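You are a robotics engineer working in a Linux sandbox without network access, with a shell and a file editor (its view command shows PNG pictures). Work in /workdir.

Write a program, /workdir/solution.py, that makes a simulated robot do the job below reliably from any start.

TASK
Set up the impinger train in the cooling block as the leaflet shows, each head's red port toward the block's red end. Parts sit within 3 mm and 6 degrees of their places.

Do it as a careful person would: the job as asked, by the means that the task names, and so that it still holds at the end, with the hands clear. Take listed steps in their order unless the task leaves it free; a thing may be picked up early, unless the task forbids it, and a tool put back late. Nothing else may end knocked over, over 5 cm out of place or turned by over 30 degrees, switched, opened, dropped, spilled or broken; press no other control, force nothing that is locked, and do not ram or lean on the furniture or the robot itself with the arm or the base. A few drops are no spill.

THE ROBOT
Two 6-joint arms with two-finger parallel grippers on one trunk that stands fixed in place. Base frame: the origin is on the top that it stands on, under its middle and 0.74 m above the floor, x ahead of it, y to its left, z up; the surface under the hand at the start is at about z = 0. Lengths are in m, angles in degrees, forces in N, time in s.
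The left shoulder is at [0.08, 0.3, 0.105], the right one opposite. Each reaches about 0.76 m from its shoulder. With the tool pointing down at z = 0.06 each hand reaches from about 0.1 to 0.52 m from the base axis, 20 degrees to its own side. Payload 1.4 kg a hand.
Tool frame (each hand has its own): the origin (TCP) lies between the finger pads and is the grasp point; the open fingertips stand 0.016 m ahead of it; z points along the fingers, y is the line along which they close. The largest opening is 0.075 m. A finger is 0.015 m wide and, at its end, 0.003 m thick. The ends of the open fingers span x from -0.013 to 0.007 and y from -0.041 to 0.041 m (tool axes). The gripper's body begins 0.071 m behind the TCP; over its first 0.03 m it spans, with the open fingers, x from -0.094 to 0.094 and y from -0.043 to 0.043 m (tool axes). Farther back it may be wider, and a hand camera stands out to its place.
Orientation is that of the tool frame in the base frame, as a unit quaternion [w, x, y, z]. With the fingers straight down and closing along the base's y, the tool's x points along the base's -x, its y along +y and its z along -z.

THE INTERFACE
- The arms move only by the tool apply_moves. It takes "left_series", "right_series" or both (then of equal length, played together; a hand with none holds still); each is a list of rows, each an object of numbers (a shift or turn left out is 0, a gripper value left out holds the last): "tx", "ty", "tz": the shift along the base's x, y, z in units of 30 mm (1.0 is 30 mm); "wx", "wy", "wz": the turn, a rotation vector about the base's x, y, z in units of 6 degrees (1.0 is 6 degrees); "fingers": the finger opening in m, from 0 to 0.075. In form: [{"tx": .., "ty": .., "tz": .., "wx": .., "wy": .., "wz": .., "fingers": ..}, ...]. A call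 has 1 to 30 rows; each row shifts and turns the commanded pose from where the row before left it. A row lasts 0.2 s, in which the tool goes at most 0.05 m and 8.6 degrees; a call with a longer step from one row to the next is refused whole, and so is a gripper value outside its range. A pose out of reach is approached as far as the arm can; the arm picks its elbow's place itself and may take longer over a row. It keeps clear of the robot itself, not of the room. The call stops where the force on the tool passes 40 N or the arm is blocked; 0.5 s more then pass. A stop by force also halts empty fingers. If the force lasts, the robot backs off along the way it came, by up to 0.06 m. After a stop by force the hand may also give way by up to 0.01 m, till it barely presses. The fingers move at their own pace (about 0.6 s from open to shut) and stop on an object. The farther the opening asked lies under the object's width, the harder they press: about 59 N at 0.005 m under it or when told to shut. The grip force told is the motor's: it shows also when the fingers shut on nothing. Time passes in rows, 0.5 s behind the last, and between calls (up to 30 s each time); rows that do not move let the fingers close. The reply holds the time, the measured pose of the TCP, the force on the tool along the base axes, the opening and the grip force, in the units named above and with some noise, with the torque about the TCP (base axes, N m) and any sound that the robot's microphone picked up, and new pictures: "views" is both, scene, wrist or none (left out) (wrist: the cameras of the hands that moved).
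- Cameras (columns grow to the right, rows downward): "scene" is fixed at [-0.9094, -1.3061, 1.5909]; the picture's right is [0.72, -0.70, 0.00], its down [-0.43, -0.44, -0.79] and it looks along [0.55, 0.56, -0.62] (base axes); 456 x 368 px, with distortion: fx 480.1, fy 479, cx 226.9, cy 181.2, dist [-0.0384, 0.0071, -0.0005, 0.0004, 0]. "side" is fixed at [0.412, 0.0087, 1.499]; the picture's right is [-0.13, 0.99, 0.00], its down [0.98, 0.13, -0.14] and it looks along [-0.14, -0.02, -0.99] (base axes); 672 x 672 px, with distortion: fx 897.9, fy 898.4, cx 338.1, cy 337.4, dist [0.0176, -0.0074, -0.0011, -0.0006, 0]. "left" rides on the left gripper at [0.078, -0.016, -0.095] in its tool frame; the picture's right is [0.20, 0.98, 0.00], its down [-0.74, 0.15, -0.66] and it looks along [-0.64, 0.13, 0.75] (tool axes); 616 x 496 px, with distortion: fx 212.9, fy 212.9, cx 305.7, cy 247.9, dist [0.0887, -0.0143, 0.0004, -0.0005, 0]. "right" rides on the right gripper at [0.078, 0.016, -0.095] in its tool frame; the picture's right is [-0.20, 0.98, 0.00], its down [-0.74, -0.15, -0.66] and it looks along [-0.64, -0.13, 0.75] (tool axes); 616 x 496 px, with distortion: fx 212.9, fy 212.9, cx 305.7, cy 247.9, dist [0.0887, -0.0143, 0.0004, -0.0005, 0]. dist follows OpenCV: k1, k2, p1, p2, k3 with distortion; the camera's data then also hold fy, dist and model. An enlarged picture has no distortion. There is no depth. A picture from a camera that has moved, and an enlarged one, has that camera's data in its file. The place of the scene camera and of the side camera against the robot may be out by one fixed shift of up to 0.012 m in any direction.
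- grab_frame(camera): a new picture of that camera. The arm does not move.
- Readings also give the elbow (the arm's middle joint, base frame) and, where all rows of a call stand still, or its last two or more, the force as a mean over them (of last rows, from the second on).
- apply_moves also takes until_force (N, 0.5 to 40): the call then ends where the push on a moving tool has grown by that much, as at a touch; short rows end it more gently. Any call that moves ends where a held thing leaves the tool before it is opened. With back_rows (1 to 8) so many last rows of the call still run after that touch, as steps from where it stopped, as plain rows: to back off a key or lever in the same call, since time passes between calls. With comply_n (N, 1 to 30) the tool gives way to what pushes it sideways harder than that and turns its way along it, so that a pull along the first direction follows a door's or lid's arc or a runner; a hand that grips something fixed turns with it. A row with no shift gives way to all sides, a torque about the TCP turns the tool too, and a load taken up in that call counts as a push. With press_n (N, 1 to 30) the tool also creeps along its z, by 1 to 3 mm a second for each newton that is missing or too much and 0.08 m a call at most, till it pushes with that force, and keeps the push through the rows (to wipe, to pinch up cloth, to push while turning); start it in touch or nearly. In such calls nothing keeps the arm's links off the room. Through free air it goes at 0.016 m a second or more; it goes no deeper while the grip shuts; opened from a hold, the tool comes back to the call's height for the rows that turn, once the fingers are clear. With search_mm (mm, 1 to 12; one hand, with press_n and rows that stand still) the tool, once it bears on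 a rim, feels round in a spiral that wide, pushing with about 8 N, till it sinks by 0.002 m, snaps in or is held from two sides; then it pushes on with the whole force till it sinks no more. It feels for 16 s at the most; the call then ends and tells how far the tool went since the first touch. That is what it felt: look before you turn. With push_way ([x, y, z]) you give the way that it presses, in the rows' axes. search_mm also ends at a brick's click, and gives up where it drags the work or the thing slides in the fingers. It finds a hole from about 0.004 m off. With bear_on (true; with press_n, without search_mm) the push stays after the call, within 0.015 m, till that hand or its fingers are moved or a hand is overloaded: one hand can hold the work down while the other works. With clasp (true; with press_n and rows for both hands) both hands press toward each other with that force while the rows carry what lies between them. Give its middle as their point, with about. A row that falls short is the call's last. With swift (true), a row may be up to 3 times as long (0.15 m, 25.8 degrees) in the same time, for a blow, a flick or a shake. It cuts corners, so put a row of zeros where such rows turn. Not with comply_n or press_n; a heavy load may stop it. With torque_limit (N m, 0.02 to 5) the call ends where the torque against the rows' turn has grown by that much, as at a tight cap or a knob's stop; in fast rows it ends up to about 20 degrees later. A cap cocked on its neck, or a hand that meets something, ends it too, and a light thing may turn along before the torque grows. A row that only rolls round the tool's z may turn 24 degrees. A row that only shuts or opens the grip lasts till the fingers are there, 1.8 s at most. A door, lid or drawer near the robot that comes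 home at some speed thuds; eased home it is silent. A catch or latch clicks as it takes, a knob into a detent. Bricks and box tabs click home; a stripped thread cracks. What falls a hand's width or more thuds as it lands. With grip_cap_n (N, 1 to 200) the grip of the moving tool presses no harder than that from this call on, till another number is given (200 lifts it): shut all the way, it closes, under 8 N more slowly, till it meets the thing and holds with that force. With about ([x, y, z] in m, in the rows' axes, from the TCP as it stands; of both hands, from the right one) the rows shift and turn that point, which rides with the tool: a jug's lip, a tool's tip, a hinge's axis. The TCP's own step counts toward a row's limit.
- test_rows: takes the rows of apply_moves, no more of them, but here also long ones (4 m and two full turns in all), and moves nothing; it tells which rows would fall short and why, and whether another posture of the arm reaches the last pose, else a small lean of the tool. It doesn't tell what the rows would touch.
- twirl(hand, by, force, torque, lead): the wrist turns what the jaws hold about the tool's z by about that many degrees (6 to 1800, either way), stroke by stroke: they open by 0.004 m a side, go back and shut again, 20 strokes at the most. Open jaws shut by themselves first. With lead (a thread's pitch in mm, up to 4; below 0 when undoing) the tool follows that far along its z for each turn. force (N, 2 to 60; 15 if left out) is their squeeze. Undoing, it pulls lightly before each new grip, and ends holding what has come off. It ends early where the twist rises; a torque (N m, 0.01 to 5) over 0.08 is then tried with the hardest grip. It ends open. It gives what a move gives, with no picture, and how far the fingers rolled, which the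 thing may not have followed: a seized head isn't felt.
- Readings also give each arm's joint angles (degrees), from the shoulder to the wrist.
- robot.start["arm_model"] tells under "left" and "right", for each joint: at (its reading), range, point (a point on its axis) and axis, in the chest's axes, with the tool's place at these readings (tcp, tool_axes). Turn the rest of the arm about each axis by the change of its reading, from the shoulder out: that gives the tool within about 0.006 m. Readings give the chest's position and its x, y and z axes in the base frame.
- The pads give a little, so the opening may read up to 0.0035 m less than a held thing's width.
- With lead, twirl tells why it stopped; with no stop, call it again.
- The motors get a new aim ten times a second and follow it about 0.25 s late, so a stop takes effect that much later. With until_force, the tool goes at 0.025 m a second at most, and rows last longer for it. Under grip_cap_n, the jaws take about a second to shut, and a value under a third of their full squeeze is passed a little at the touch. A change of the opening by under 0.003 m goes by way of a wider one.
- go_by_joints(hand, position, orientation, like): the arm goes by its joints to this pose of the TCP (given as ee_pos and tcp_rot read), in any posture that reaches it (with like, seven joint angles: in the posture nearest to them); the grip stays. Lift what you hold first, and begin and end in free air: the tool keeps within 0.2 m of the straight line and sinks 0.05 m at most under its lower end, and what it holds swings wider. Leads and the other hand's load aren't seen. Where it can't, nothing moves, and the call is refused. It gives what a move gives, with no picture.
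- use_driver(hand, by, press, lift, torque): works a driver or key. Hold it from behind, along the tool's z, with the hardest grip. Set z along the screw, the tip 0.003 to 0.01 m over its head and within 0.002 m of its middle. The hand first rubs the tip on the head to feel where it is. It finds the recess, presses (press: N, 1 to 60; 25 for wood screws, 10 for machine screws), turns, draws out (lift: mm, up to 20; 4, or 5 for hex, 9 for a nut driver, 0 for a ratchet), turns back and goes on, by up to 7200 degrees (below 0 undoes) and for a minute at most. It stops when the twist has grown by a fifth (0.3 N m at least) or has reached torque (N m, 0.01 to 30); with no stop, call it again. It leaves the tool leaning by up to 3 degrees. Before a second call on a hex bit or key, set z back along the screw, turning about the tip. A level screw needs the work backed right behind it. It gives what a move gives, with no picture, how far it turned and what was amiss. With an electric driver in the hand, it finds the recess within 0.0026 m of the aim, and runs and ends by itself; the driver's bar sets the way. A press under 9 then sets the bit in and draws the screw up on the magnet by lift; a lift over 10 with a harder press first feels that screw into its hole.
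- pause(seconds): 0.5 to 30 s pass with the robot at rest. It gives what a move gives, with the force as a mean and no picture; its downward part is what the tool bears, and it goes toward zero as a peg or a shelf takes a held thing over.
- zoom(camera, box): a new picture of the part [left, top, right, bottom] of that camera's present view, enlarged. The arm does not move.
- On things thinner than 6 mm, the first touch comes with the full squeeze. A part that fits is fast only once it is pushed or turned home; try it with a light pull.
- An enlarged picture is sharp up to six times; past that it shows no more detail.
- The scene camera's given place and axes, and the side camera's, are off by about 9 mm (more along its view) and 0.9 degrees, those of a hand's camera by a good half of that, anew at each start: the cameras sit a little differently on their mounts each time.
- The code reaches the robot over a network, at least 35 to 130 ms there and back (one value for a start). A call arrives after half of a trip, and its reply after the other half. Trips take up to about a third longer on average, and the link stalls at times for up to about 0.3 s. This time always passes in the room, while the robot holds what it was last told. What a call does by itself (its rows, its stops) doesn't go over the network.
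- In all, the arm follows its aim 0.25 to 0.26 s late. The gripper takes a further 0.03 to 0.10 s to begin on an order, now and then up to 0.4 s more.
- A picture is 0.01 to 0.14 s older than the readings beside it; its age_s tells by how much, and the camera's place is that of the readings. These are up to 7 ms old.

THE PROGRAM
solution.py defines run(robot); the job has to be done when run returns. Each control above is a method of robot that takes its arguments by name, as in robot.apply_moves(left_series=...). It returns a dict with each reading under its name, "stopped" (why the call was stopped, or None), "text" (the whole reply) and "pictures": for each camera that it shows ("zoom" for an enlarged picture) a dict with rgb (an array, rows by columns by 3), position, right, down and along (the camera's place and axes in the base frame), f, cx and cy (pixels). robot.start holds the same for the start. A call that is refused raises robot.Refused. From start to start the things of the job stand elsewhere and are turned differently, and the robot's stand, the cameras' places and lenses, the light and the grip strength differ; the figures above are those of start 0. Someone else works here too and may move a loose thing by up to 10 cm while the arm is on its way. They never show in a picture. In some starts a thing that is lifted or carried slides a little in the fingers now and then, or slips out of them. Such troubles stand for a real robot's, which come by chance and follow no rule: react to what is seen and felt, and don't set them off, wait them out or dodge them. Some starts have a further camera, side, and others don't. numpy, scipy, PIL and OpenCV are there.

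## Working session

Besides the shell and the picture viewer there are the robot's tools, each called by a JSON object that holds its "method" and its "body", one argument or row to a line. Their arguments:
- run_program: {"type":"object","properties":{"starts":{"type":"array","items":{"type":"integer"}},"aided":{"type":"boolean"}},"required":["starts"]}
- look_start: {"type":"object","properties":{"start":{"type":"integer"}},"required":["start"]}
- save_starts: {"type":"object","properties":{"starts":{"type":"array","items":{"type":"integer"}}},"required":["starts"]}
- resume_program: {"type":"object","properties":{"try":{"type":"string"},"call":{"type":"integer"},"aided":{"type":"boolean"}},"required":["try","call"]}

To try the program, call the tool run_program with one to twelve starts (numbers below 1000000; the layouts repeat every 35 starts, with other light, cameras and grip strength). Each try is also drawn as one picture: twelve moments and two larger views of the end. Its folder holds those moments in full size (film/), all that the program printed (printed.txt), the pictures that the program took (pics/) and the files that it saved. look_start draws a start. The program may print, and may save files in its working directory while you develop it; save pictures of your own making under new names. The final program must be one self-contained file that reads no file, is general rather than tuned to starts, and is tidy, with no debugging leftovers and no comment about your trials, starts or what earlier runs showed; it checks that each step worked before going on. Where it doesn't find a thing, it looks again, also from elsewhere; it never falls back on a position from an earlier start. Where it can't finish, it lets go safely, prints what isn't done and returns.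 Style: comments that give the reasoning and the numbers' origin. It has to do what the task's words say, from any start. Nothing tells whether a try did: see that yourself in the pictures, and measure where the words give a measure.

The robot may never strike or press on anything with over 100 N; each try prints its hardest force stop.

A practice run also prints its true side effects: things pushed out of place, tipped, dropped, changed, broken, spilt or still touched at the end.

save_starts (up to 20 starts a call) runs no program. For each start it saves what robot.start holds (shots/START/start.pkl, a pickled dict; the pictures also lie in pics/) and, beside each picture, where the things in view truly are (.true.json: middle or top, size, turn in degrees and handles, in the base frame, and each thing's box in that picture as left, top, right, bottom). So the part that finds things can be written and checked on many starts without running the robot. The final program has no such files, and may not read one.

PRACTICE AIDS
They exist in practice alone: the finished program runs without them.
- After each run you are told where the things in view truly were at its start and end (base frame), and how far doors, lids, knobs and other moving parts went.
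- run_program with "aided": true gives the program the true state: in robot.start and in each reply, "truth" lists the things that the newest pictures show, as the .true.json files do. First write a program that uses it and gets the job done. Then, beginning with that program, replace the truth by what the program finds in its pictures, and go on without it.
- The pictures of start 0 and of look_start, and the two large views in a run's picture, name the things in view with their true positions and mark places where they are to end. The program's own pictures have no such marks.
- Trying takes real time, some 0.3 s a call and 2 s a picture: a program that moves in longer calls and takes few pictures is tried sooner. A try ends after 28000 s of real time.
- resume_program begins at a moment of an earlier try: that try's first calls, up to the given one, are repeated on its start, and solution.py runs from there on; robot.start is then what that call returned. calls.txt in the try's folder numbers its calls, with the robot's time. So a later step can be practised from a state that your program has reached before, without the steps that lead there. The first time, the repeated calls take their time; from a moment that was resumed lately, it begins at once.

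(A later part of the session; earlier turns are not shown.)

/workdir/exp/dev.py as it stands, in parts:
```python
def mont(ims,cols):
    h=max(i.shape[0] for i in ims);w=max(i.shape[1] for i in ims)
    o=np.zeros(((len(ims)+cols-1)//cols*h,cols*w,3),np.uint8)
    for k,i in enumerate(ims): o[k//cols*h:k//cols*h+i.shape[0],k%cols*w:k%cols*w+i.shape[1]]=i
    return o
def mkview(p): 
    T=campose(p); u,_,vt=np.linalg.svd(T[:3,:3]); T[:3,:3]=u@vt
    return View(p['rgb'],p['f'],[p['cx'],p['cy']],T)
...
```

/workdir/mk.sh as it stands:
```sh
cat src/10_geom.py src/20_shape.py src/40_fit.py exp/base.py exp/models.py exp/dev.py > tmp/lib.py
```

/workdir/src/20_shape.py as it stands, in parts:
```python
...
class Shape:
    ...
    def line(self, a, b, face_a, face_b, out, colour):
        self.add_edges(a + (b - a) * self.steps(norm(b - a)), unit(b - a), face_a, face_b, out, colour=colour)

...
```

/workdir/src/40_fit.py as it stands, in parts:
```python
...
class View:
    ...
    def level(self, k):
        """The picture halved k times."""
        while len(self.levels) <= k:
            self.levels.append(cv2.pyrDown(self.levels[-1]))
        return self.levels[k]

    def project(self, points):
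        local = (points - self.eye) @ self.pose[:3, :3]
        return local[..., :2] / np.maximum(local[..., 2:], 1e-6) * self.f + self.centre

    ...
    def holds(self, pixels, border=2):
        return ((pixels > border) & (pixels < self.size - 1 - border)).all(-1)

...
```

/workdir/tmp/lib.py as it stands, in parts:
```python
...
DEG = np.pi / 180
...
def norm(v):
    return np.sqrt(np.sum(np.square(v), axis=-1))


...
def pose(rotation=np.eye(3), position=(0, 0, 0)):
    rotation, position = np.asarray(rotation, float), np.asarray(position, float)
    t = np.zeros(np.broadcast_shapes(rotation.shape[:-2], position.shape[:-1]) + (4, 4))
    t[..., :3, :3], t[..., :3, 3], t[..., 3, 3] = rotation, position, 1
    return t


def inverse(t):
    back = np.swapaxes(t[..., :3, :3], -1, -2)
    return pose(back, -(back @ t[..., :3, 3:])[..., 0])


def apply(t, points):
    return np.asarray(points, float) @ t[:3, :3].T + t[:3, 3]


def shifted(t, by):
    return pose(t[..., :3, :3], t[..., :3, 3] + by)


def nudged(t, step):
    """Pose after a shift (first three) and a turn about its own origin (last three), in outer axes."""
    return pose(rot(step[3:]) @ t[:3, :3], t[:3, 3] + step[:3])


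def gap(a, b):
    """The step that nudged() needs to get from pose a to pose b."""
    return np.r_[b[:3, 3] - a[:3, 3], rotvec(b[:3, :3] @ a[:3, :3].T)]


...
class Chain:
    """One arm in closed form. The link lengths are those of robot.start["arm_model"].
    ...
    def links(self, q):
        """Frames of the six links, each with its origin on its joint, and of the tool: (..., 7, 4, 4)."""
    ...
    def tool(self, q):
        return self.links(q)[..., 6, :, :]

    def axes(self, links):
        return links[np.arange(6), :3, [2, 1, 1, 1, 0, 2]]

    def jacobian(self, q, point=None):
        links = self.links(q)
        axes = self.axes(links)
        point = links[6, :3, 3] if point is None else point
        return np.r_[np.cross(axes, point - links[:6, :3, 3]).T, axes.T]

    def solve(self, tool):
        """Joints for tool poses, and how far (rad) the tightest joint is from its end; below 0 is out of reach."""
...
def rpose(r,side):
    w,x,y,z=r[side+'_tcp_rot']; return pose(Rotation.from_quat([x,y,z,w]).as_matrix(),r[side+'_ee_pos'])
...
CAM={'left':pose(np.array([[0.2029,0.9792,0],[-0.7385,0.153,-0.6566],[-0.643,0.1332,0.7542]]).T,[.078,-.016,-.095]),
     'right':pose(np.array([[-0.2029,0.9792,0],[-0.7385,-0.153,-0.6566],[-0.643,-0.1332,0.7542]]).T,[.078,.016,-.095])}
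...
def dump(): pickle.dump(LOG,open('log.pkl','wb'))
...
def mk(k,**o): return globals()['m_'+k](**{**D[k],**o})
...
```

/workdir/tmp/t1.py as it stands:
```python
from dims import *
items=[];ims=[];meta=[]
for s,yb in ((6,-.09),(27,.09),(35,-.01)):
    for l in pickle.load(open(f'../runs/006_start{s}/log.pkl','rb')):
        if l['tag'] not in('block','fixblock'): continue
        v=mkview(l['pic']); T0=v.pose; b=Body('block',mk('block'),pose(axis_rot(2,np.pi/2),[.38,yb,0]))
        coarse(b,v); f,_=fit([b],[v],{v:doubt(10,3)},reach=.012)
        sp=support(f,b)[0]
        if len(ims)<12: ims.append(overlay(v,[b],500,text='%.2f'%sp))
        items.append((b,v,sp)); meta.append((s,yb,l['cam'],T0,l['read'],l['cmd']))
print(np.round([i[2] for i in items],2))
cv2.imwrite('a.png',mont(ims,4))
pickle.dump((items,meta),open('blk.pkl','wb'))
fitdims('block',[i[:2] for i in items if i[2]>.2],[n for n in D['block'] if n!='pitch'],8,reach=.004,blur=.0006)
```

View /workdir/tmp/a.png

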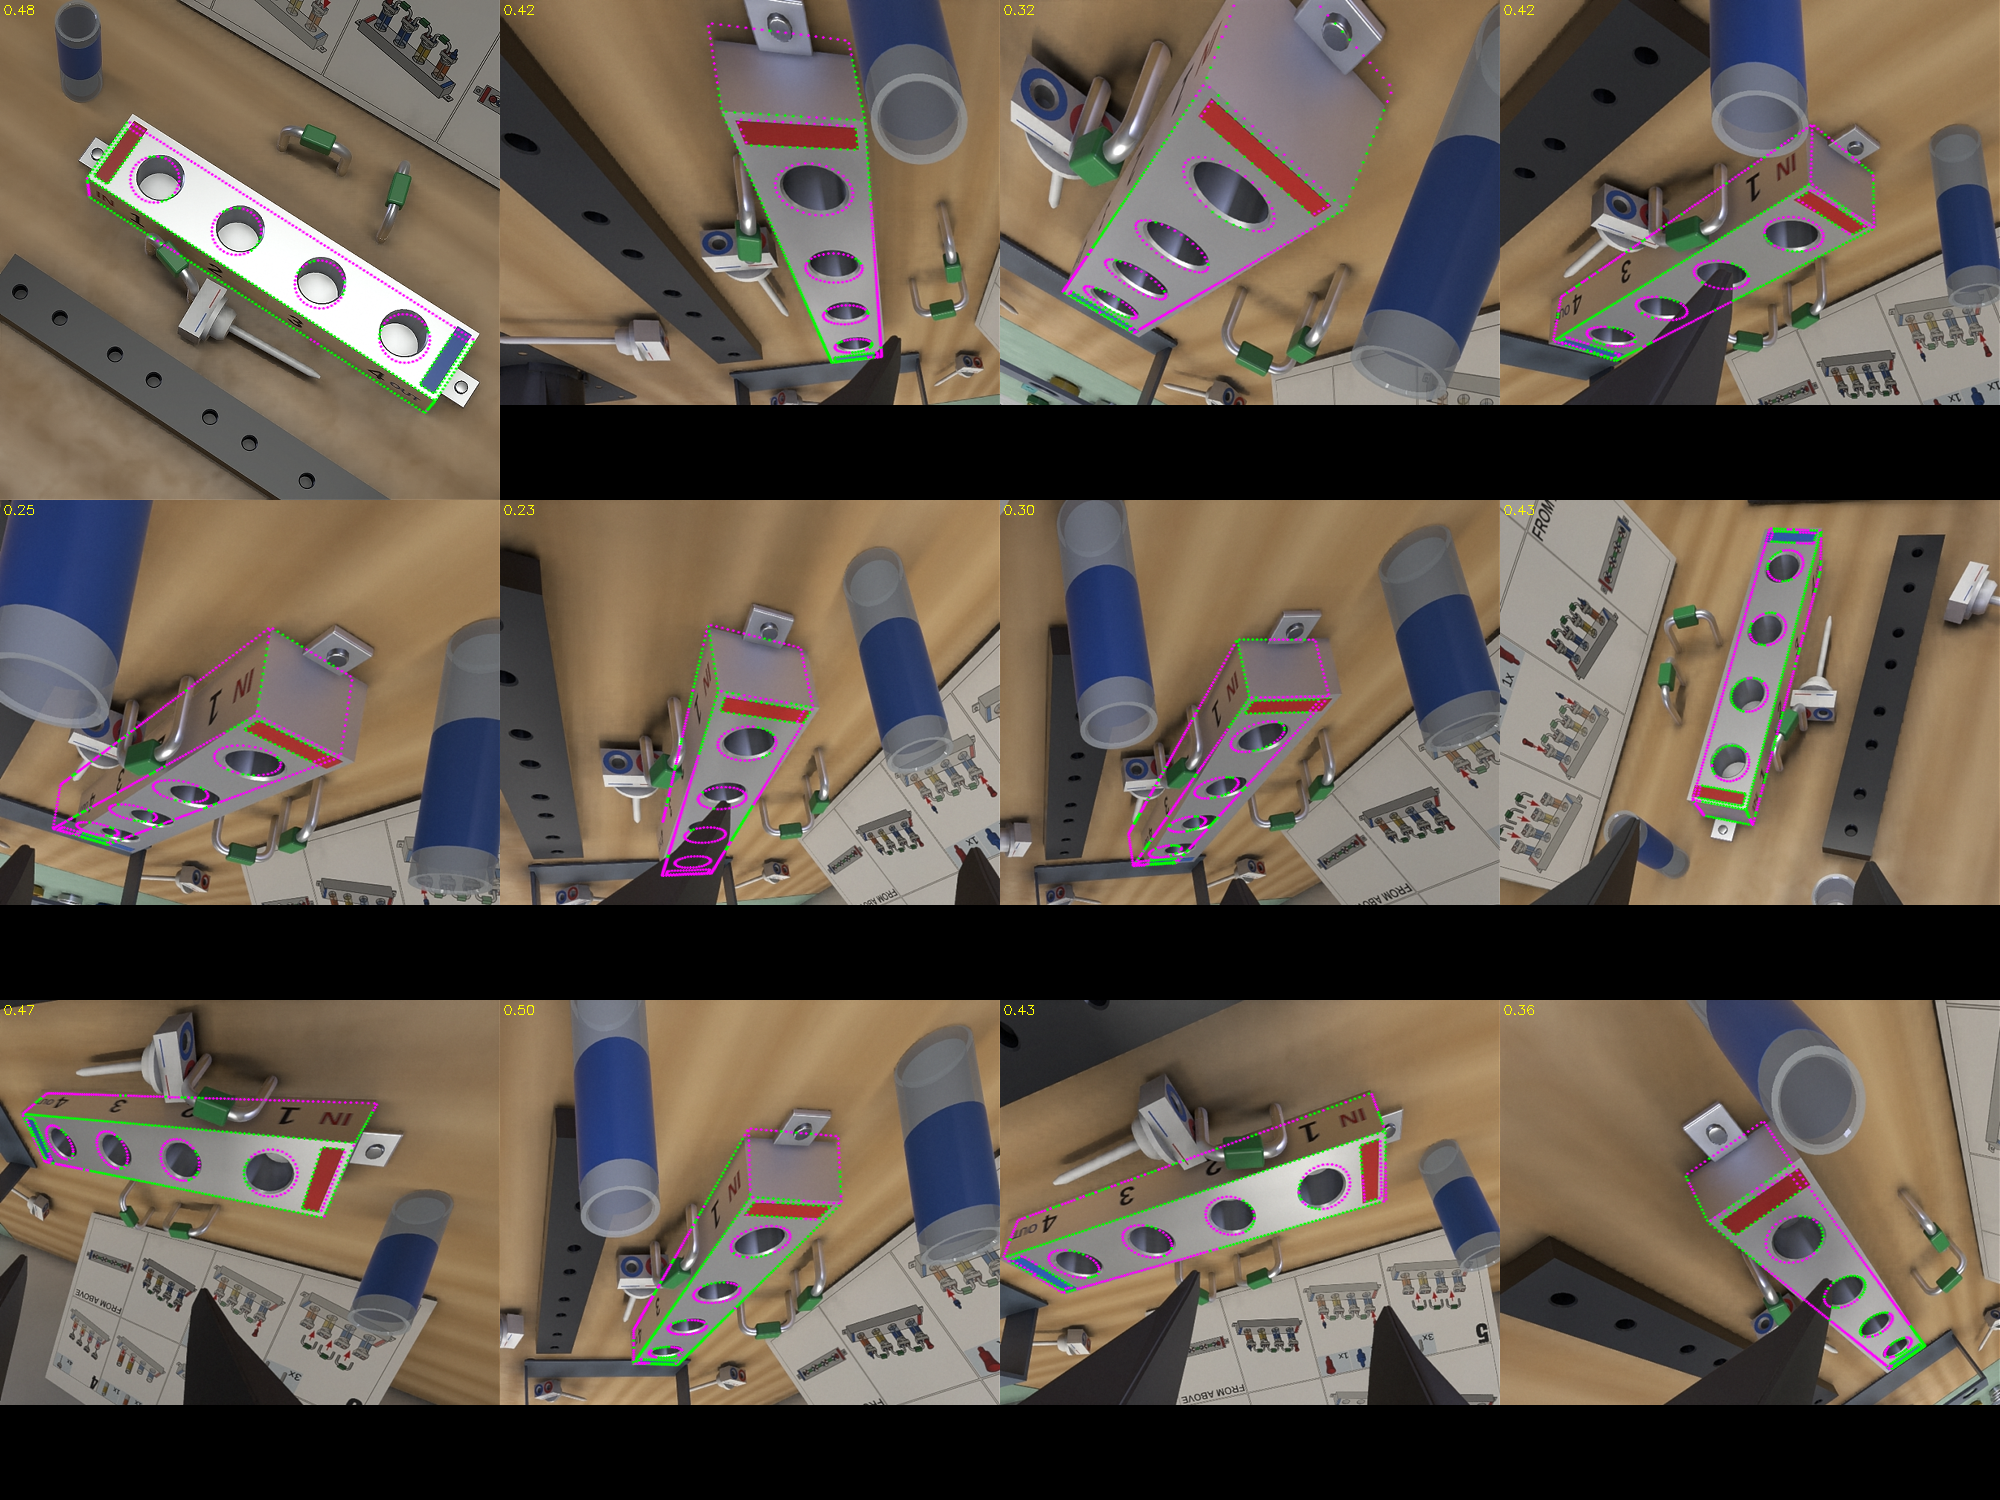

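```bash
cd /workdir; sed -i 's/block=dict(L=292.*/block=dict(L=300,W=60,H=40,pitch=70,r=17.6,sx=140,sw=6,sl=26),/' exp/models.py; sh mk.sh; cd tmp; sed -i "s/^fitdims.*/fitdims('block',[i[:2] for i in items if i[2]>.6],[n for n in D['block'] if n!='pitch'],4)/" t1.py; timeout 500 python3 t1.py; cat > t2.py <<'E'
from dims import *
from scipy.optimize import least_squares
items,meta=pickle.load(open('blk.pkl','rb'))
d=pickle.load(open('../shots/0/start.pkl','rb'))
def grav(ch,q):
    L=ch.links(q); ax=ch.axes(L); p=L[:,:3,3]
    ms=[(1,(p[1]+p[2])/2,1.4),(2,(p[2]+p[3])/2,1.0),(3,(p[3]+p[4])/2,.45),(4,p[4]+L[6,:3,2]*.01,.4),(5,p[4]+L[6,:3,2]*.08,.7)]
    t=np.zeros(6)
    for j,c,m in ms: t[:j+1]+=np.sum(ax[:j+1]*np.cross(c-p[:j+1],[0,0,-9.81*m]),1)
    return t
for s in (6,27,35):
  for side in ('side','left','right'):
    I=[i for i,m in enumerate(meta) if m[0]==s and m[2]==side and items[i][2]>.55]
    if side=='side':
        for i in I: g=gap(meta[i][3],items[i][1].pose); print(s,'side',g[:3]*1000,g[3:]/DEG)
        continue
    ch=Chain(side,d); Q=[ch.solve(meta[i][3]@inverse(CAM[side]))[0] for i in I]; G=np.array([grav(ch,q) for q in Q])
    prev=[ch.solve(meta[i-1][3]@inverse(CAM[side]))[0] for i in I]; Dn=np.sign(np.array(Q)-prev)
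    def res(x,use,pr=False):
        o=[]
        for i,q,g,dn in zip(I,Q,G,Dn):
            dq=x[:6]+use[0]*x[15:21]*g+use[1]*x[21:27]*np.tanh(g/.05)+use[2]*x[27:33]*dn
            C=ch.tool(q+dq)@nudged(CAM[side],x[6:12]); B=nudged(items[i][0].pose,np.r_[x[12:14],0,0,0,x[14]])
            Cm=B@inverse(items[i][0].pose)@items[i][1].pose
            e=gap(C@inverse(CAM[side]),Cm@inverse(CAM[side])); o.append(np.r_[e[:3]*1000,e[3:]/DEG*4])
        o=np.array(o)
        if pr: return o/[1,1,1,4,4,4]
        return np.r_[o.ravel(),x/np.r_[[3*DEG]*6,[.004]*3,[.5*DEG]*3,[.0001]*2,.01*DEG,[2*DEG]*18]]
    for use in ((0,0,0),(1,0,0),(1,1,0),(1,1,1)):
        x=least_squares(res,np.zeros(33),args=(use,),loss='soft_l1',x_scale=.01).x
        print(s,side,len(I),use,'rms',np.sqrt((res(x,use,True)**2).mean(0)))
    print('   off',x[:6]/DEG,'cam',x[6:9]*1000,x[9:12]/DEG,'\n   k',x[15:21]/DEG,'play',x[21:27]/DEG,'dir',x[27:33]/DEG)
print('G range',G.min(0),G.max(0))
E
timeout 500 python3 t2.py
```

```text
[0.9  0.51 0.82 0.68 0.31 0.55 0.75 0.78 0.72 0.76 0.78 0.39 0.31 0.35 0.49 0.27 0.75 0.85 0.26 0.66 0.39 0.22 0.81 0.16 0.84 0.78 0.15 0.21 0.82 0.85 0.86 0.25 0.19
 0.66 0.3  0.13 0.66 0.85 0.83 0.77 0.74 0.86 0.86 0.77 0.71 0.81 0.75 0.79 0.78 0.73 0.69 0.69 0.72 0.74 0.78 0.83 0.75 0.82 0.8  0.83 0.74 0.81 0.74 0.62 0.67 0.62
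 0.6  0.73 0.71 0.76 0.68 0.7  0.8  0.61 0.67 0.62 0.79 0.77 0.71 0.81 0.56 0.68 0.86 0.82 0.82 0.69 0.73 0.81 0.23 0.84 0.78 0.7  0.74 0.81 0.82 0.82 0.77 0.88 0.72
 0.7  0.73 0.21 0.84 0.75 0.76 0.76 0.75 0.76 0.76 0.67 0.67 0.7  0.7  0.77 0.76 0.77 0.74 0.7  0.68 0.75 0.71 0.79 0.82]
block support 0.76 L=300.00(0.06) W=60.14(0.02) H=40.03(0.03) r=17.76(0.01) sx=139.93(0.03) sw=6.01(0.01) sl=26.01(0.03)
6 side [ 0.03 13.72 -7.82] [0.6  0.19 0.23]
6 left 10 (0, 0, 0) rms [4.53 6.06 2.7  0.78 1.2  1.  ]
6 left 10 (1, 0, 0) rms [4.24 6.15 2.19 0.94 1.15 0.81]
6 left 10 (1, 1, 0) rms [4.17 6.01 2.17 1.11 1.07 0.76]
6 left 10 (1, 1, 1) rms [4.94 5.76 2.7  1.   1.18 0.37]
   off [ 4.1   1.42  4.78 -0.49 -2.32 -1.8 ] cam [ -0.38   2.7  -15.98] [ 0.17 -0.68 -0.03] 
   k [ 0.   -0.13 -0.75  1.05 -0.49 -0.  ] play [ 0.    0.6   1.37 -0.22 -0.68  0.  ] dir [-0.53  0.63  0.47  0.41 -1.18 -0.19]
6 right 12 (0, 0, 0) rms [2.93 3.76 1.32 0.63 0.38 0.64]
6 right 12 (1, 0, 0) rms [2.81 4.74 1.05 0.83 0.35 0.61]
6 right 12 (1, 1, 0) rms [2.99 5.16 1.17 0.89 0.34 0.66]
6 right 12 (1, 1, 1) rms [3.65 6.27 1.57 1.1  0.41 0.83]
   off [ 2.09 -0.73 -3.81 -1.25  0.39 -2.12] cam [-1.7   0.44  8.32] [ 1.29 -0.04  0.03] 
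   k [ 0.   -0.03  0.78 -0.51 -1.02 -0.  ] play [ 0.    0.49 -1.23  0.24  0.49  0.  ] dir [-0.08  0.39  0.27 -0.03 -0.01  0.06]
27 side [ 5.41 -3.44 -2.43] [ 0.02 -0.1  -0.2 ]
27 left 20 (0, 0, 0) rms [0.67 0.81 0.72 0.16 0.14 0.18]
27 left 20 (1, 0, 0) rms [0.53 0.77 0.67 0.18 0.12 0.18]
27 left 20 (1, 1, 0) rms [0.52 0.78 0.68 0.17 0.12 0.17]
27 left 20 (1, 1, 1) rms [0.43 0.69 0.6  0.17 0.12 0.14]
   off [ 0.77  0.48 -0.72 -0.1  -1.32 -2.49] cam [-0.95 -0.22 -0.77] [ 0.   -0.57  0.07] 
   k [-0.    0.01  0.09  0.41 -0.46 -0.  ] play [ 0.   -0.01 -0.32 -0.04  0.1  -0.  ] dir [-0.08 -0.06 -0.05  0.01 -0.1  -0.08]
27 right 20 (0, 0, 0) rms [2.02 1.65 2.05 0.23 0.4  0.22]
27 right 20 (1, 0, 0) rms [2.64 3.43 1.58 0.56 0.41 0.32]
27 right 20 (1, 1, 0) rms [2.59 3.46 1.46 0.57 0.39 0.35]
27 right 20 (1, 1, 1) rms [2.65 3.29 1.42 0.56 0.42 0.35]
   off [ 1.03 -3.95  1.86 -3.73 -0.13 -0.34] cam [ 1.3   3.45 -8.43] [-0.11  0.3  -0.07] 
   k [ 0.    0.26 -0.07  0.38  0.46 -0.  ] play [-0.    0.15  0.75 -1.14 -0.02 -0.  ] dir [ 0.13 -0.09 -0.08 -0.13 -0.03 -0.  ]
35 side [ 8.78 12.04 -4.24] [-0.49 -0.46  0.54]
35 left 18 (0, 0, 0) rms [1.74 2.1  1.97 0.2  0.23 0.21]
35 left 18 (1, 0, 0) rms [1.18 2.12 1.3  0.28 0.3  0.21]
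35 left 18 (1, 1, 0) rms [1.17 2.14 1.3  0.28 0.3  0.2 ]
35 left 18 (1, 1, 1) rms [1.04 1.56 1.25 0.27 0.32 0.2 ]
   off [ 1.35  2.32 -3.08  1.44 -1.67 -5.07] cam [-5.11 -3.32 14.08] [-0.04 -0.3   0.18] 
   k [ 0.   -0.11  0.43  0.2  -1.14 -0.  ] play [-0.   -0.03 -1.09  0.6   0.07  0.  ] dir [-0.24  0.11  0.04  0.03 -0.18 -0.02]
35 right 20 (0, 0, 0) rms [0.95 1.02 0.9  0.23 0.17 0.16]
35 right 20 (1, 0, 0) rms [0.92 0.98 0.85 0.24 0.15 0.16]
35 right 20 (1, 1, 0) rms [0.89 1.   0.86 0.22 0.15 0.16]
35 right 20 (1, 1, 1) rms [0.92 0.92 0.84 0.21 0.15 0.15]
   off [-1.07 -0.05  0.21 -1.49  2.48  0.49] cam [ 0.56 -2.26 -1.17] [ 0.08 -0.77  0.05] 
   k [-0.    0.04 -0.    0.15 -0.33  0.  ] play [0.   0.01 0.09 0.4  0.12 0.  ] dir [-0.03 -0.07 -0.01 -0.05  0.07 -0.07]
G range [ 0.   -0.22  5.07 -0.   -0.46 -0.  ] [0.   8.2  6.31 1.27 0.25 0.  ]
```

```bash
cd /workdir/tmp; cat > t3.py <<'E'
exec(open('t2.py').read().split('for s in (6')[0])
for s in (6,27,35):
  for side in ('left','right'):
    I=[i for i,m in enumerate(meta) if m[0]==s and m[2]==side and items[i][2]>.6]
    ch=Chain(side,d); Q=[ch.solve(meta[i][3]@inverse(CAM[side]))[0] for i in I]; G=np.array([grav(ch,q) for q in Q])
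    prev=[ch.solve(meta[i-1][3]@inverse(CAM[side]))[0] for i in I]; Dn=np.sign(np.array(Q)-prev)
    def res(x,use,pr=False):
        o=[]
        for i,q,g,dn in zip(I,Q,G,Dn):
            dq=x[:6]+use[0]*x[18:24]*g+use[1]*x[24:30]*np.tanh(g/.05)*[0,1,0,0,1,1]+use[2]*x[30:36]*dn+use[3]*x[36:42]*(q-np.mean(Q,0))
            C=ch.tool(q+dq)@nudged(CAM[side],x[6:12]); C=shifted(C,x[12:15])
            e=gap(C@inverse(CAM[side]),items[i][1].pose@inverse(CAM[side])); o.append(np.r_[e[:3]*1000,e[3:]/DEG*4])
        o=np.array(o)
        if pr: return o/[1,1,1,4,4,4]
        return np.r_[o.ravel(),x/np.r_[[3*DEG]*6,[.004]*3,[.5*DEG]*3,[.03]*3,[1*DEG]*27]]
    r0=res(np.zeros(42),(0,0,0,0),True); print(s,side,len(I),'raw mean',r0.mean(0),'sd',r0.std(0))
    for use in ((1,1,1,1),(1,0,0,0),(0,0,0,0)):
        x=least_squares(res,np.zeros(42),args=(use,),x_scale=.01).x
        print('  ',use,'rms',np.sqrt((res(x,use,True)**2).mean(0)))
        if use[3]: print('      k',x[18:24]/DEG,'play',x[24:30]/DEG,'dir',x[30:36]/DEG,'gain',x[36:]/DEG)
    print('      off',x[:6]/DEG,'cam',x[6:9]*1000,x[9:12]/DEG,'shift',x[12:15]*1000)
E
timeout 500 python3 t3.py
```

```text
6 left 10 raw mean [ 7.55 23.75 -5.9  -0.01  3.28  1.19] sd [4.09 3.6  3.48 0.74 0.66 0.31]
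   (1, 1, 1, 1) rms [0.4  0.38 0.52 0.15 0.07 0.09]
      k [ 0.    0.04 -0.12  0.25 -0.04  0.  ] play [ 0.    0.01 -0.   -0.    0.14  0.  ] dir [ 0.02 -0.09 -0.06  0.    0.09  0.03] gain [-0.01 -0.4  -0.37 -0.41  0.28  0.06]
   (1, 0, 0, 0) rms [0.52 0.61 0.71 0.18 0.07 0.08]
   (0, 0, 0, 0) rms [0.43 0.72 0.69 0.21 0.1  0.09]
      off [ 0.48  0.41 -0.41  2.52 -0.98  1.71] cam [-6.22  0.4   2.61] [ 0.35 -0.17 -0.03] shift [10.93 23.54 -2.48]
6 right 12 raw mean [ 1.33 19.86  3.38  1.   -1.34 -0.02] sd [2.75 2.62 2.68 0.82 1.12 0.44]
   (1, 1, 1, 1) rms [0.3  0.21 0.32 0.14 0.1  0.08]
      k [-0.    0.07 -0.01 -0.3  -0.23 -0.  ] play [ 0.   -0.08  0.   -0.    0.2   0.  ] dir [-0.1  -0.05 -0.03 -0.04  0.08 -0.05] gain [ 0.09 -0.15  0.03 -0.32  0.17 -0.03]
   (1, 0, 0, 0) rms [0.33 0.34 0.28 0.15 0.12 0.13]
   (0, 0, 0, 0) rms [0.34 0.38 0.45 0.16 0.19 0.12]
      off [-0.12  0.01 -0.25 -1.83  0.84 -0.2 ] cam [-0.92 -0.49  0.98] [ 0.97 -0.1   0.02] shift [-3.64 17.21 -0.38]
27 left 20 raw mean [ 1.82  0.48  3.03  0.33 -0.69 -1.87] sd [1.3  1.72 1.44 0.66 0.7  0.32]
   (1, 1, 1, 1) rms [0.3  0.42 0.51 0.13 0.09 0.13]
      k [ 0.    0.04  0.04  0.23 -0.17  0.  ] play [ 0.   -0.01  0.   -0.    0.16  0.  ] dir [-0.11 -0.06 -0.06  0.01 -0.09 -0.05] gain [ 0.3  -0.09 -0.1  -0.19  0.39  0.02]
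   (1, 0, 0, 0) rms [0.4  0.52 0.58 0.16 0.12 0.17]
   (0, 0, 0, 0) rms [0.44 0.5  0.6  0.16 0.14 0.18]
      off [ 0.74  0.26 -0.57  0.44 -1.37 -2.47] cam [-0.87 -0.35 -3.3 ] [-0.03 -0.53  0.08] shift [ 2.76 -1.08 -2.49]
27 right 19 raw mean [-6.01  4.53 12.37  2.09 -4.13  0.51] sd [4.47 5.7  2.31 1.25 1.43 0.29]
   (1, 1, 1, 1) rms [0.45 0.55 0.56 0.12 0.12 0.09]
      k [ 0.   -0.02  0.12 -0.4   0.13 -0.  ] play [-0.    0.14  0.    0.    0.06 -0.  ] dir [-0.13 -0.04  0.   -0.05  0.   -0.03] gain [ 0.19  0.36 -0.21 -0.08 -0.05 -0.03]
   (1, 0, 0, 0) rms [0.6  0.71 0.69 0.1  0.16 0.13]
   (0, 0, 0, 0) rms [0.54 0.86 0.73 0.15 0.25 0.14]
      off [-0.42  0.05 -0.5  -4.25  0.34  0.92] cam [ 2.18  2.11 -6.69] [-0.39 -0.05 -0.09] shift [-15.59   1.93  -1.68]
35 left 18 raw mean [  7.8   -6.43 -10.29   1.16   0.22  -3.73] sd [2.81 4.22 4.69 1.47 0.9  0.43]
   (1, 1, 1, 1) rms [0.31 0.5  0.48 0.14 0.09 0.11]
      k [ 0.    0.02  0.1   0.17 -0.4  -0.  ] play [ 0.    0.03  0.   -0.    0.05 -0.  ] dir [-0.06 -0.03 -0.05 -0.01 -0.04 -0.06] gain [ 0.12 -0.06 -0.12 -0.    0.16 -0.03]
   (1, 0, 0, 0) rms [0.32 0.53 0.58 0.14 0.09 0.14]
   (0, 0, 0, 0) rms [0.35 0.56 0.66 0.15 0.14 0.15]
      off [ 0.57 -0.16  0.23  2.16 -1.35 -4.36] cam [-4.88 -3.14  7.78] [ 0.09 -0.42  0.25] shift [12.28 -3.26 -2.78]
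35 right 20 raw mean [ 3.02 -0.37  2.58  2.11 -0.48  0.43] sd [2.09 2.16 2.48 0.56 0.87 0.6 ]
   (1, 1, 1, 1) rms [0.32 0.7  0.78 0.19 0.13 0.15]
      k [ 0.    0.06  0.13  0.28  0.22 -0.  ] play [-0.   -0.2   0.    0.    0.18  0.  ] dir [-0.07 -0.06  0.01 -0.03  0.06 -0.07] gain [ 0.31 -0.29 -0.42 -0.25  0.54  0.02]
   (1, 0, 0, 0) rms [0.52 0.79 0.9  0.22 0.16 0.17]
   (0, 0, 0, 0) rms [0.57 0.82 0.94 0.21 0.19 0.17]
      off [-0.84  0.09 -0.21 -0.54  2.46  0.32] cam [ 0.17 -1.68 -1.16] [ 0.17 -0.73  0.05] shift [ 1.22 -1.64 -2.44]
```

```bash
cd /workdir/tmp; cat > t4.py <<'E'
exec(open('t2.py').read().split('for s in (6')[0])
CAL={}
for s in (6,27,35):
  for side in ('left','right'):
    I=[i for i,m in enumerate(meta) if m[0]==s and m[2]==side and items[i][2]>.6]
    ch=Chain(side,d); Q=[ch.solve(meta[i][3]@inverse(CAM[side]))[0] for i in I]
    def res(x,use,pr=False):
        o=[]
        for i,q in zip(I,Q):
            T=ch.tool(q+x[:6]); T[:3,3]+=use[0]*ch.jacobian(q)[:3,3:]@x[15:18]
            C=T@nudged(CAM[side],x[6:12]); C=shifted(C,x[12:15]*[use[1],use[1],1])
            e=gap(C@inverse(CAM[side]),shifted(items[i][1].pose,[0,-.02*(s==6),0])@inverse(CAM[side])); o.append(np.r_[e[:3]*1000,e[3:]/DEG*4])
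        o=np.array(o)
        if pr: return o/[1,1,1,4,4,4]
        return np.r_[o.ravel(),.6*x/np.r_[[.6*DEG]*3,[3*DEG]*3,[.004]*3,[.5*DEG]*3,[.03]*3,[4*DEG]*3]]
    for use in ((0,1),(1,0),(1,1)):
        x=least_squares(res,np.zeros(18),args=(use,),x_scale=.01).x
        print(s,side,use,'rms %.2f'%norm(np.sqrt((res(x,use,True)**2).mean(0))[:3]),'off',x[:6]/DEG,'cam',x[6:9]*1000,'sh',x[12:15]*1000,'lev',x[15:]/DEG)
L=pickle.load(open('../runs/006_start6/log.pkl','rb'))
L2=pickle.load(open('../runs/006_start35/log.pkl','rb'))
H=[l for l in L2 if l['tag']=='hand']
cv2.imwrite('a.png',mont([l['pic']['rgb'][:,:,::-1] for l in (L[1],L[2],L[7],L[10],L[14],L[5])],3))
E
timeout 500 python3 t4.py
```

```text
6 left (0, 1) rms 1.08 off [ 0.46  0.4  -0.34  2.46 -0.98  1.72] cam [-6.26  0.4   2.81] sh [10.88  3.73 -2.09] lev [0. 0. 0.]
6 left (1, 0) rms 3.22 off [ 1.39  1.1  -0.42  2.05 -1.37  0.88] cam [-5.11  4.    5.31] sh [-0.   -0.    1.97] lev [-0.5   1.8   4.76]
6 left (1, 1) rms 0.97 off [ 0.42  0.31 -0.29  2.48 -0.92  1.74] cam [-6.43  0.75  2.37] sh [12.08  4.17 -2.66] lev [ 0.02 -0.44  0.31]
6 right (0, 1) rms 0.68 off [-0.12  0.   -0.21 -1.87  0.84 -0.2 ] cam [-0.92 -0.46  1.  ] sh [-3.66 -2.8  -0.23] lev [0. 0. 0.]
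6 right (1, 0) rms 1.23 off [-0.17  0.22  0.33 -2.64  0.84 -0.16] cam [-1.18 -0.77 -3.24] sh [0.   0.   1.17] lev [ 1.11 -0.1  -0.54]
6 right (1, 1) rms 0.60 off [-0.12  0.15 -0.11 -2.13  0.83 -0.19] cam [-1.06 -0.88  0.45] sh [-3.16 -2.51  0.65] lev [ 0.37  0.05 -0.55]
27 left (0, 1) rms 0.90 off [ 0.73  0.24 -0.48  0.39 -1.36 -2.47] cam [-0.87 -0.35 -3.41] sh [ 2.84 -1.1  -2.3 ] lev [0. 0. 0.]
27 left (1, 0) rms 1.24 off [ 0.85  0.31 -0.49  0.33 -1.38 -2.55] cam [-0.92 -0.45 -0.8 ] sh [ 0.    0.   -0.76] lev [-0.29 -0.11 -0.36]
27 left (1, 1) rms 0.83 off [ 0.75  0.29 -0.38  0.22 -1.34 -2.49] cam [-0.97  0.09 -3.62] sh [ 3.19 -0.66 -1.75] lev [ 0.13 -0.29  0.48]
27 right (0, 1) rms 1.25 off [-0.42  0.03 -0.39 -4.34  0.34  0.91] cam [ 2.2   2.12 -6.83] sh [-15.53   1.99  -1.36] lev [0. 0. 0.]
27 right (1, 0) rms 4.60 off [ 0.54 -0.84  0.97 -5.14 -0.23  0.55] cam [  0.9   -8.94 -12.27] sh [-0.    0.   -1.34] lev [  1.7    2.35 -13.92]
27 right (1, 1) rms 1.18 off [-0.42  0.16 -0.3  -4.58  0.31  0.97] cam [ 2.09  0.1  -7.4 ] sh [-14.7    2.32  -0.44] lev [ 0.42  0.2  -2.41]
35 left (0, 1) rms 0.93 off [ 0.57 -0.12  0.15  2.21 -1.35 -4.36] cam [-4.9  -3.18  8.12] sh [12.09 -3.06 -2.76] lev [0. 0. 0.]
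35 left (1, 0) rms 3.06 off [ 1.43  0.9   0.31  1.19 -1.67 -5.08] cam [-5.01 -2.63 16.63] sh [-0.   -0.    6.93] lev [-0.67  0.17  1.32]
35 left (1, 1) rms 0.82 off [ 0.57  0.03  0.14  2.04 -1.31 -4.32] cam [-4.84 -4.42  8.15] sh [12.35 -2.3  -2.13] lev [ 0.21 -0.37 -1.91]
35 right (0, 1) rms 1.37 off [-0.83  0.08 -0.17 -0.57  2.46  0.32] cam [ 0.18 -1.68 -1.17] sh [ 1.25 -1.66 -2.31] lev [0. 0. 0.]
35 right (1, 0) rms 1.52 off [-1.18  0.36 -0.55 -0.42  2.5   0.62] cam [ 0.26 -2.79 -1.61] sh [ 0.   -0.   -3.16] lev [ 0.15  0.23 -0.51]
35 right (1, 1) rms 1.16 off [-0.9   0.03 -0.   -0.7   2.4   0.4 ] cam [ 0.06 -2.87 -1.55] sh [ 1.94 -2.52 -2.33] lev [ 0.02  0.67 -1.35]
```

View /workdir/tmp/a.png

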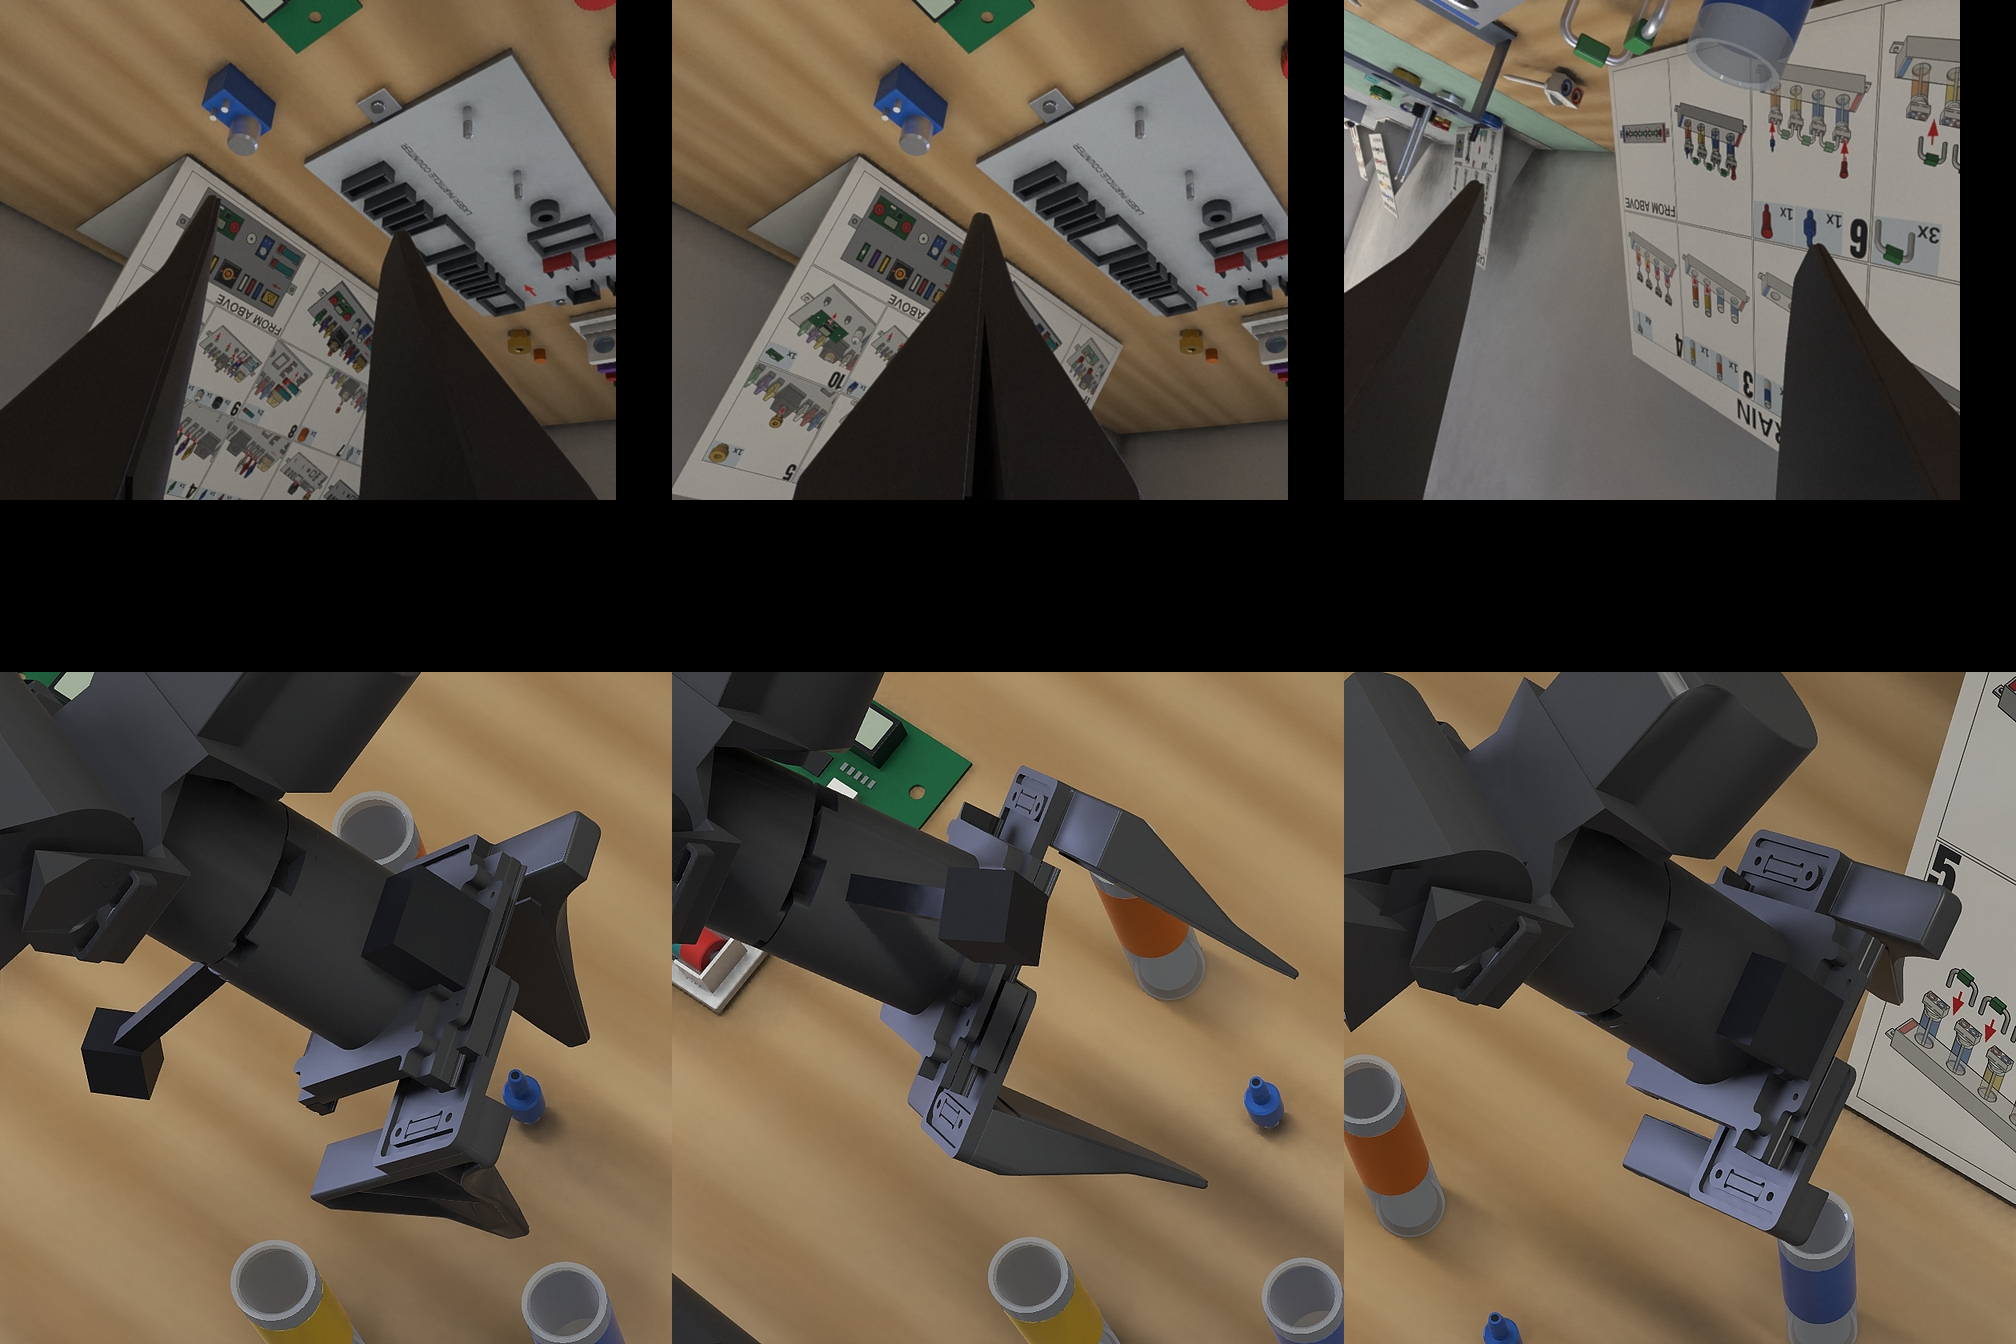

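```bash
cd /workdir
cd tmp; cat > t5.py <<'E'
exec(open('t2.py').read().split('for s in (6')[0])
CAL={};SIDE={}
for s in (6,27,35):
  SIDE[s]=shifted([items[i][1].pose for i,m in enumerate(meta) if m[0]==s and m[2]=='side'][0],[0,-.02*(s==6),0])
  for side in ('left','right'):
    I=[i for i,m in enumerate(meta) if m[0]==s and m[2]==side and items[i][2]>.6]
    ch=Chain(side,d); Q=[ch.solve(meta[i][3]@inverse(CAM[side]))[0] for i in I]
    def res(x):
        o=[]
        for i,q in zip(I,Q):
            C=shifted(ch.tool(q+x[:6])@nudged(CAM[side],x[6:12]),x[12:15])
            e=gap(C@inverse(CAM[side]),shifted(items[i][1].pose,[0,-.02*(s==6),0])@inverse(CAM[side])); o.append(np.r_[e[:3]*1000,e[3:]/DEG*4])
        return np.r_[np.ravel(o),.6*x/np.r_[[.6*DEG]*3,[3*DEG]*3,[.004]*3,[.5*DEG]*3,[.03]*3]]
    CAL[s,side]=x=least_squares(res,np.zeros(15),x_scale=.01).x
    q0=ch.solve(pose(Chain.DOWN,[.397,np.sign(ch.foot[1])*.297,.117]))[0]
    print(s,side,'home err',(ch.tool(q0+x[:6])[:3,3]+x[12:]-ch.tool(q0)[:3,3])*1000)
pickle.dump((CAL,SIDE),open('cal.pkl','wb'))
def carve(link,lo,hi,res):
    ax=[np.arange(a,b,res) for a,b in zip(lo,hi)]; P=np.stack(np.meshgrid(*ax,indexing='ij'),-1).astype('f4'); sh=P.shape[:3]; P=P.reshape(-1,3); n=np.zeros(len(P))
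    for s in (6,27,35):
        for l in pickle.load(open(f'../runs/006_start{s}/log.pkl','rb')):
            if l['tag']!='hand': continue
            side,r=list(l['read'].items())[0]; ch=Chain(side,d); x=CAL[s,side]
            T=shifted(ch.links(ch.solve(rpose(r,side))[0]+x[:6])[link],x[12:]); v=mkview(l['pic']); v.pose=SIDE[s]
            im=v.level(0).astype('f4'); free=((im[...,0]>im[...,2]*1.35)&(im[...,0]>85))
            act=np.flatnonzero(n<2); uv=v.project(apply(T,P[act])); ok=v.holds(uv); u=np.round(uv[ok]).astype(int); n[act[ok]]+=free[u[:,1],u[:,0]]
    return ax,(n<2).reshape(sh)
def plot(a,b,M,k,la,lb):
    im=cv2.resize(M.astype('u1').T,None,fx=k,fy=k,interpolation=cv2.INTER_NEAREST); im=cv2.cvtColor(im,cv2.COLOR_GRAY2BGR); res=a[1]-a[0]
    for t in range(-300,300,20):
        p=int(((t/1000-a[0])/res+.5)*k); cv2.line(im,(p,0),(p,2000),(0,130,0)); cv2.putText(im,str(t),(p+1,10),0,.35,(0,255,255))
        p=int(((t/1000-b[0])/res+.5)*k); cv2.line(im,(0,p),(2000,p),(0,130,0)); cv2.putText(im,str(t),(0,p-1),0,.35,(0,255,255))
    cv2.putText(im,la+' right, '+lb+' down',(40,30),0,.5,(0,0,255)); return im
ax,V=carve(6,[-.12,-.1,-.2],[.12,.1,.03],.0015)
sh=lambda M: np.where(M>0,np.clip(90+M*4,0,255),0)
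ims=[plot(ax[0],ax[2],sh(V[:,ax[1]>.03].sum(1)),4,'x (y>30)','z'),plot(ax[0],ax[2],sh(V[:,abs(ax[1])<.03].sum(1)),4,'x (|y|<30)','z'),plot(ax[1],ax[2],sh(V.sum(0)),4,'y','z')]
for z in (-.03,-.06,-.085): ims.append(plot(ax[0],ax[1],V[:,:,np.searchsorted(ax[2],z)]*200,4,'z=%g x'%z,'y'))
cv2.imwrite('a.png',mont(ims,3)); pickle.dump((ax,V),open('hand.pkl','wb'))
E
time timeout 500 python3 t5.py
```

```text
6 left home err [ 2.12  2.28 -0.9 ]
6 right home err [ 5.03 -0.86 -0.74]
27 left home err [ 3.25  1.14 -1.57]
27 right home err [ 4.37 -0.2  -2.65]
35 left home err [ 2.36 -0.27 -0.78]
35 right home err [ 4.4   0.35 -2.39]
real	0m6.932s
user	0m9.153s
sys	0m0.722s
```

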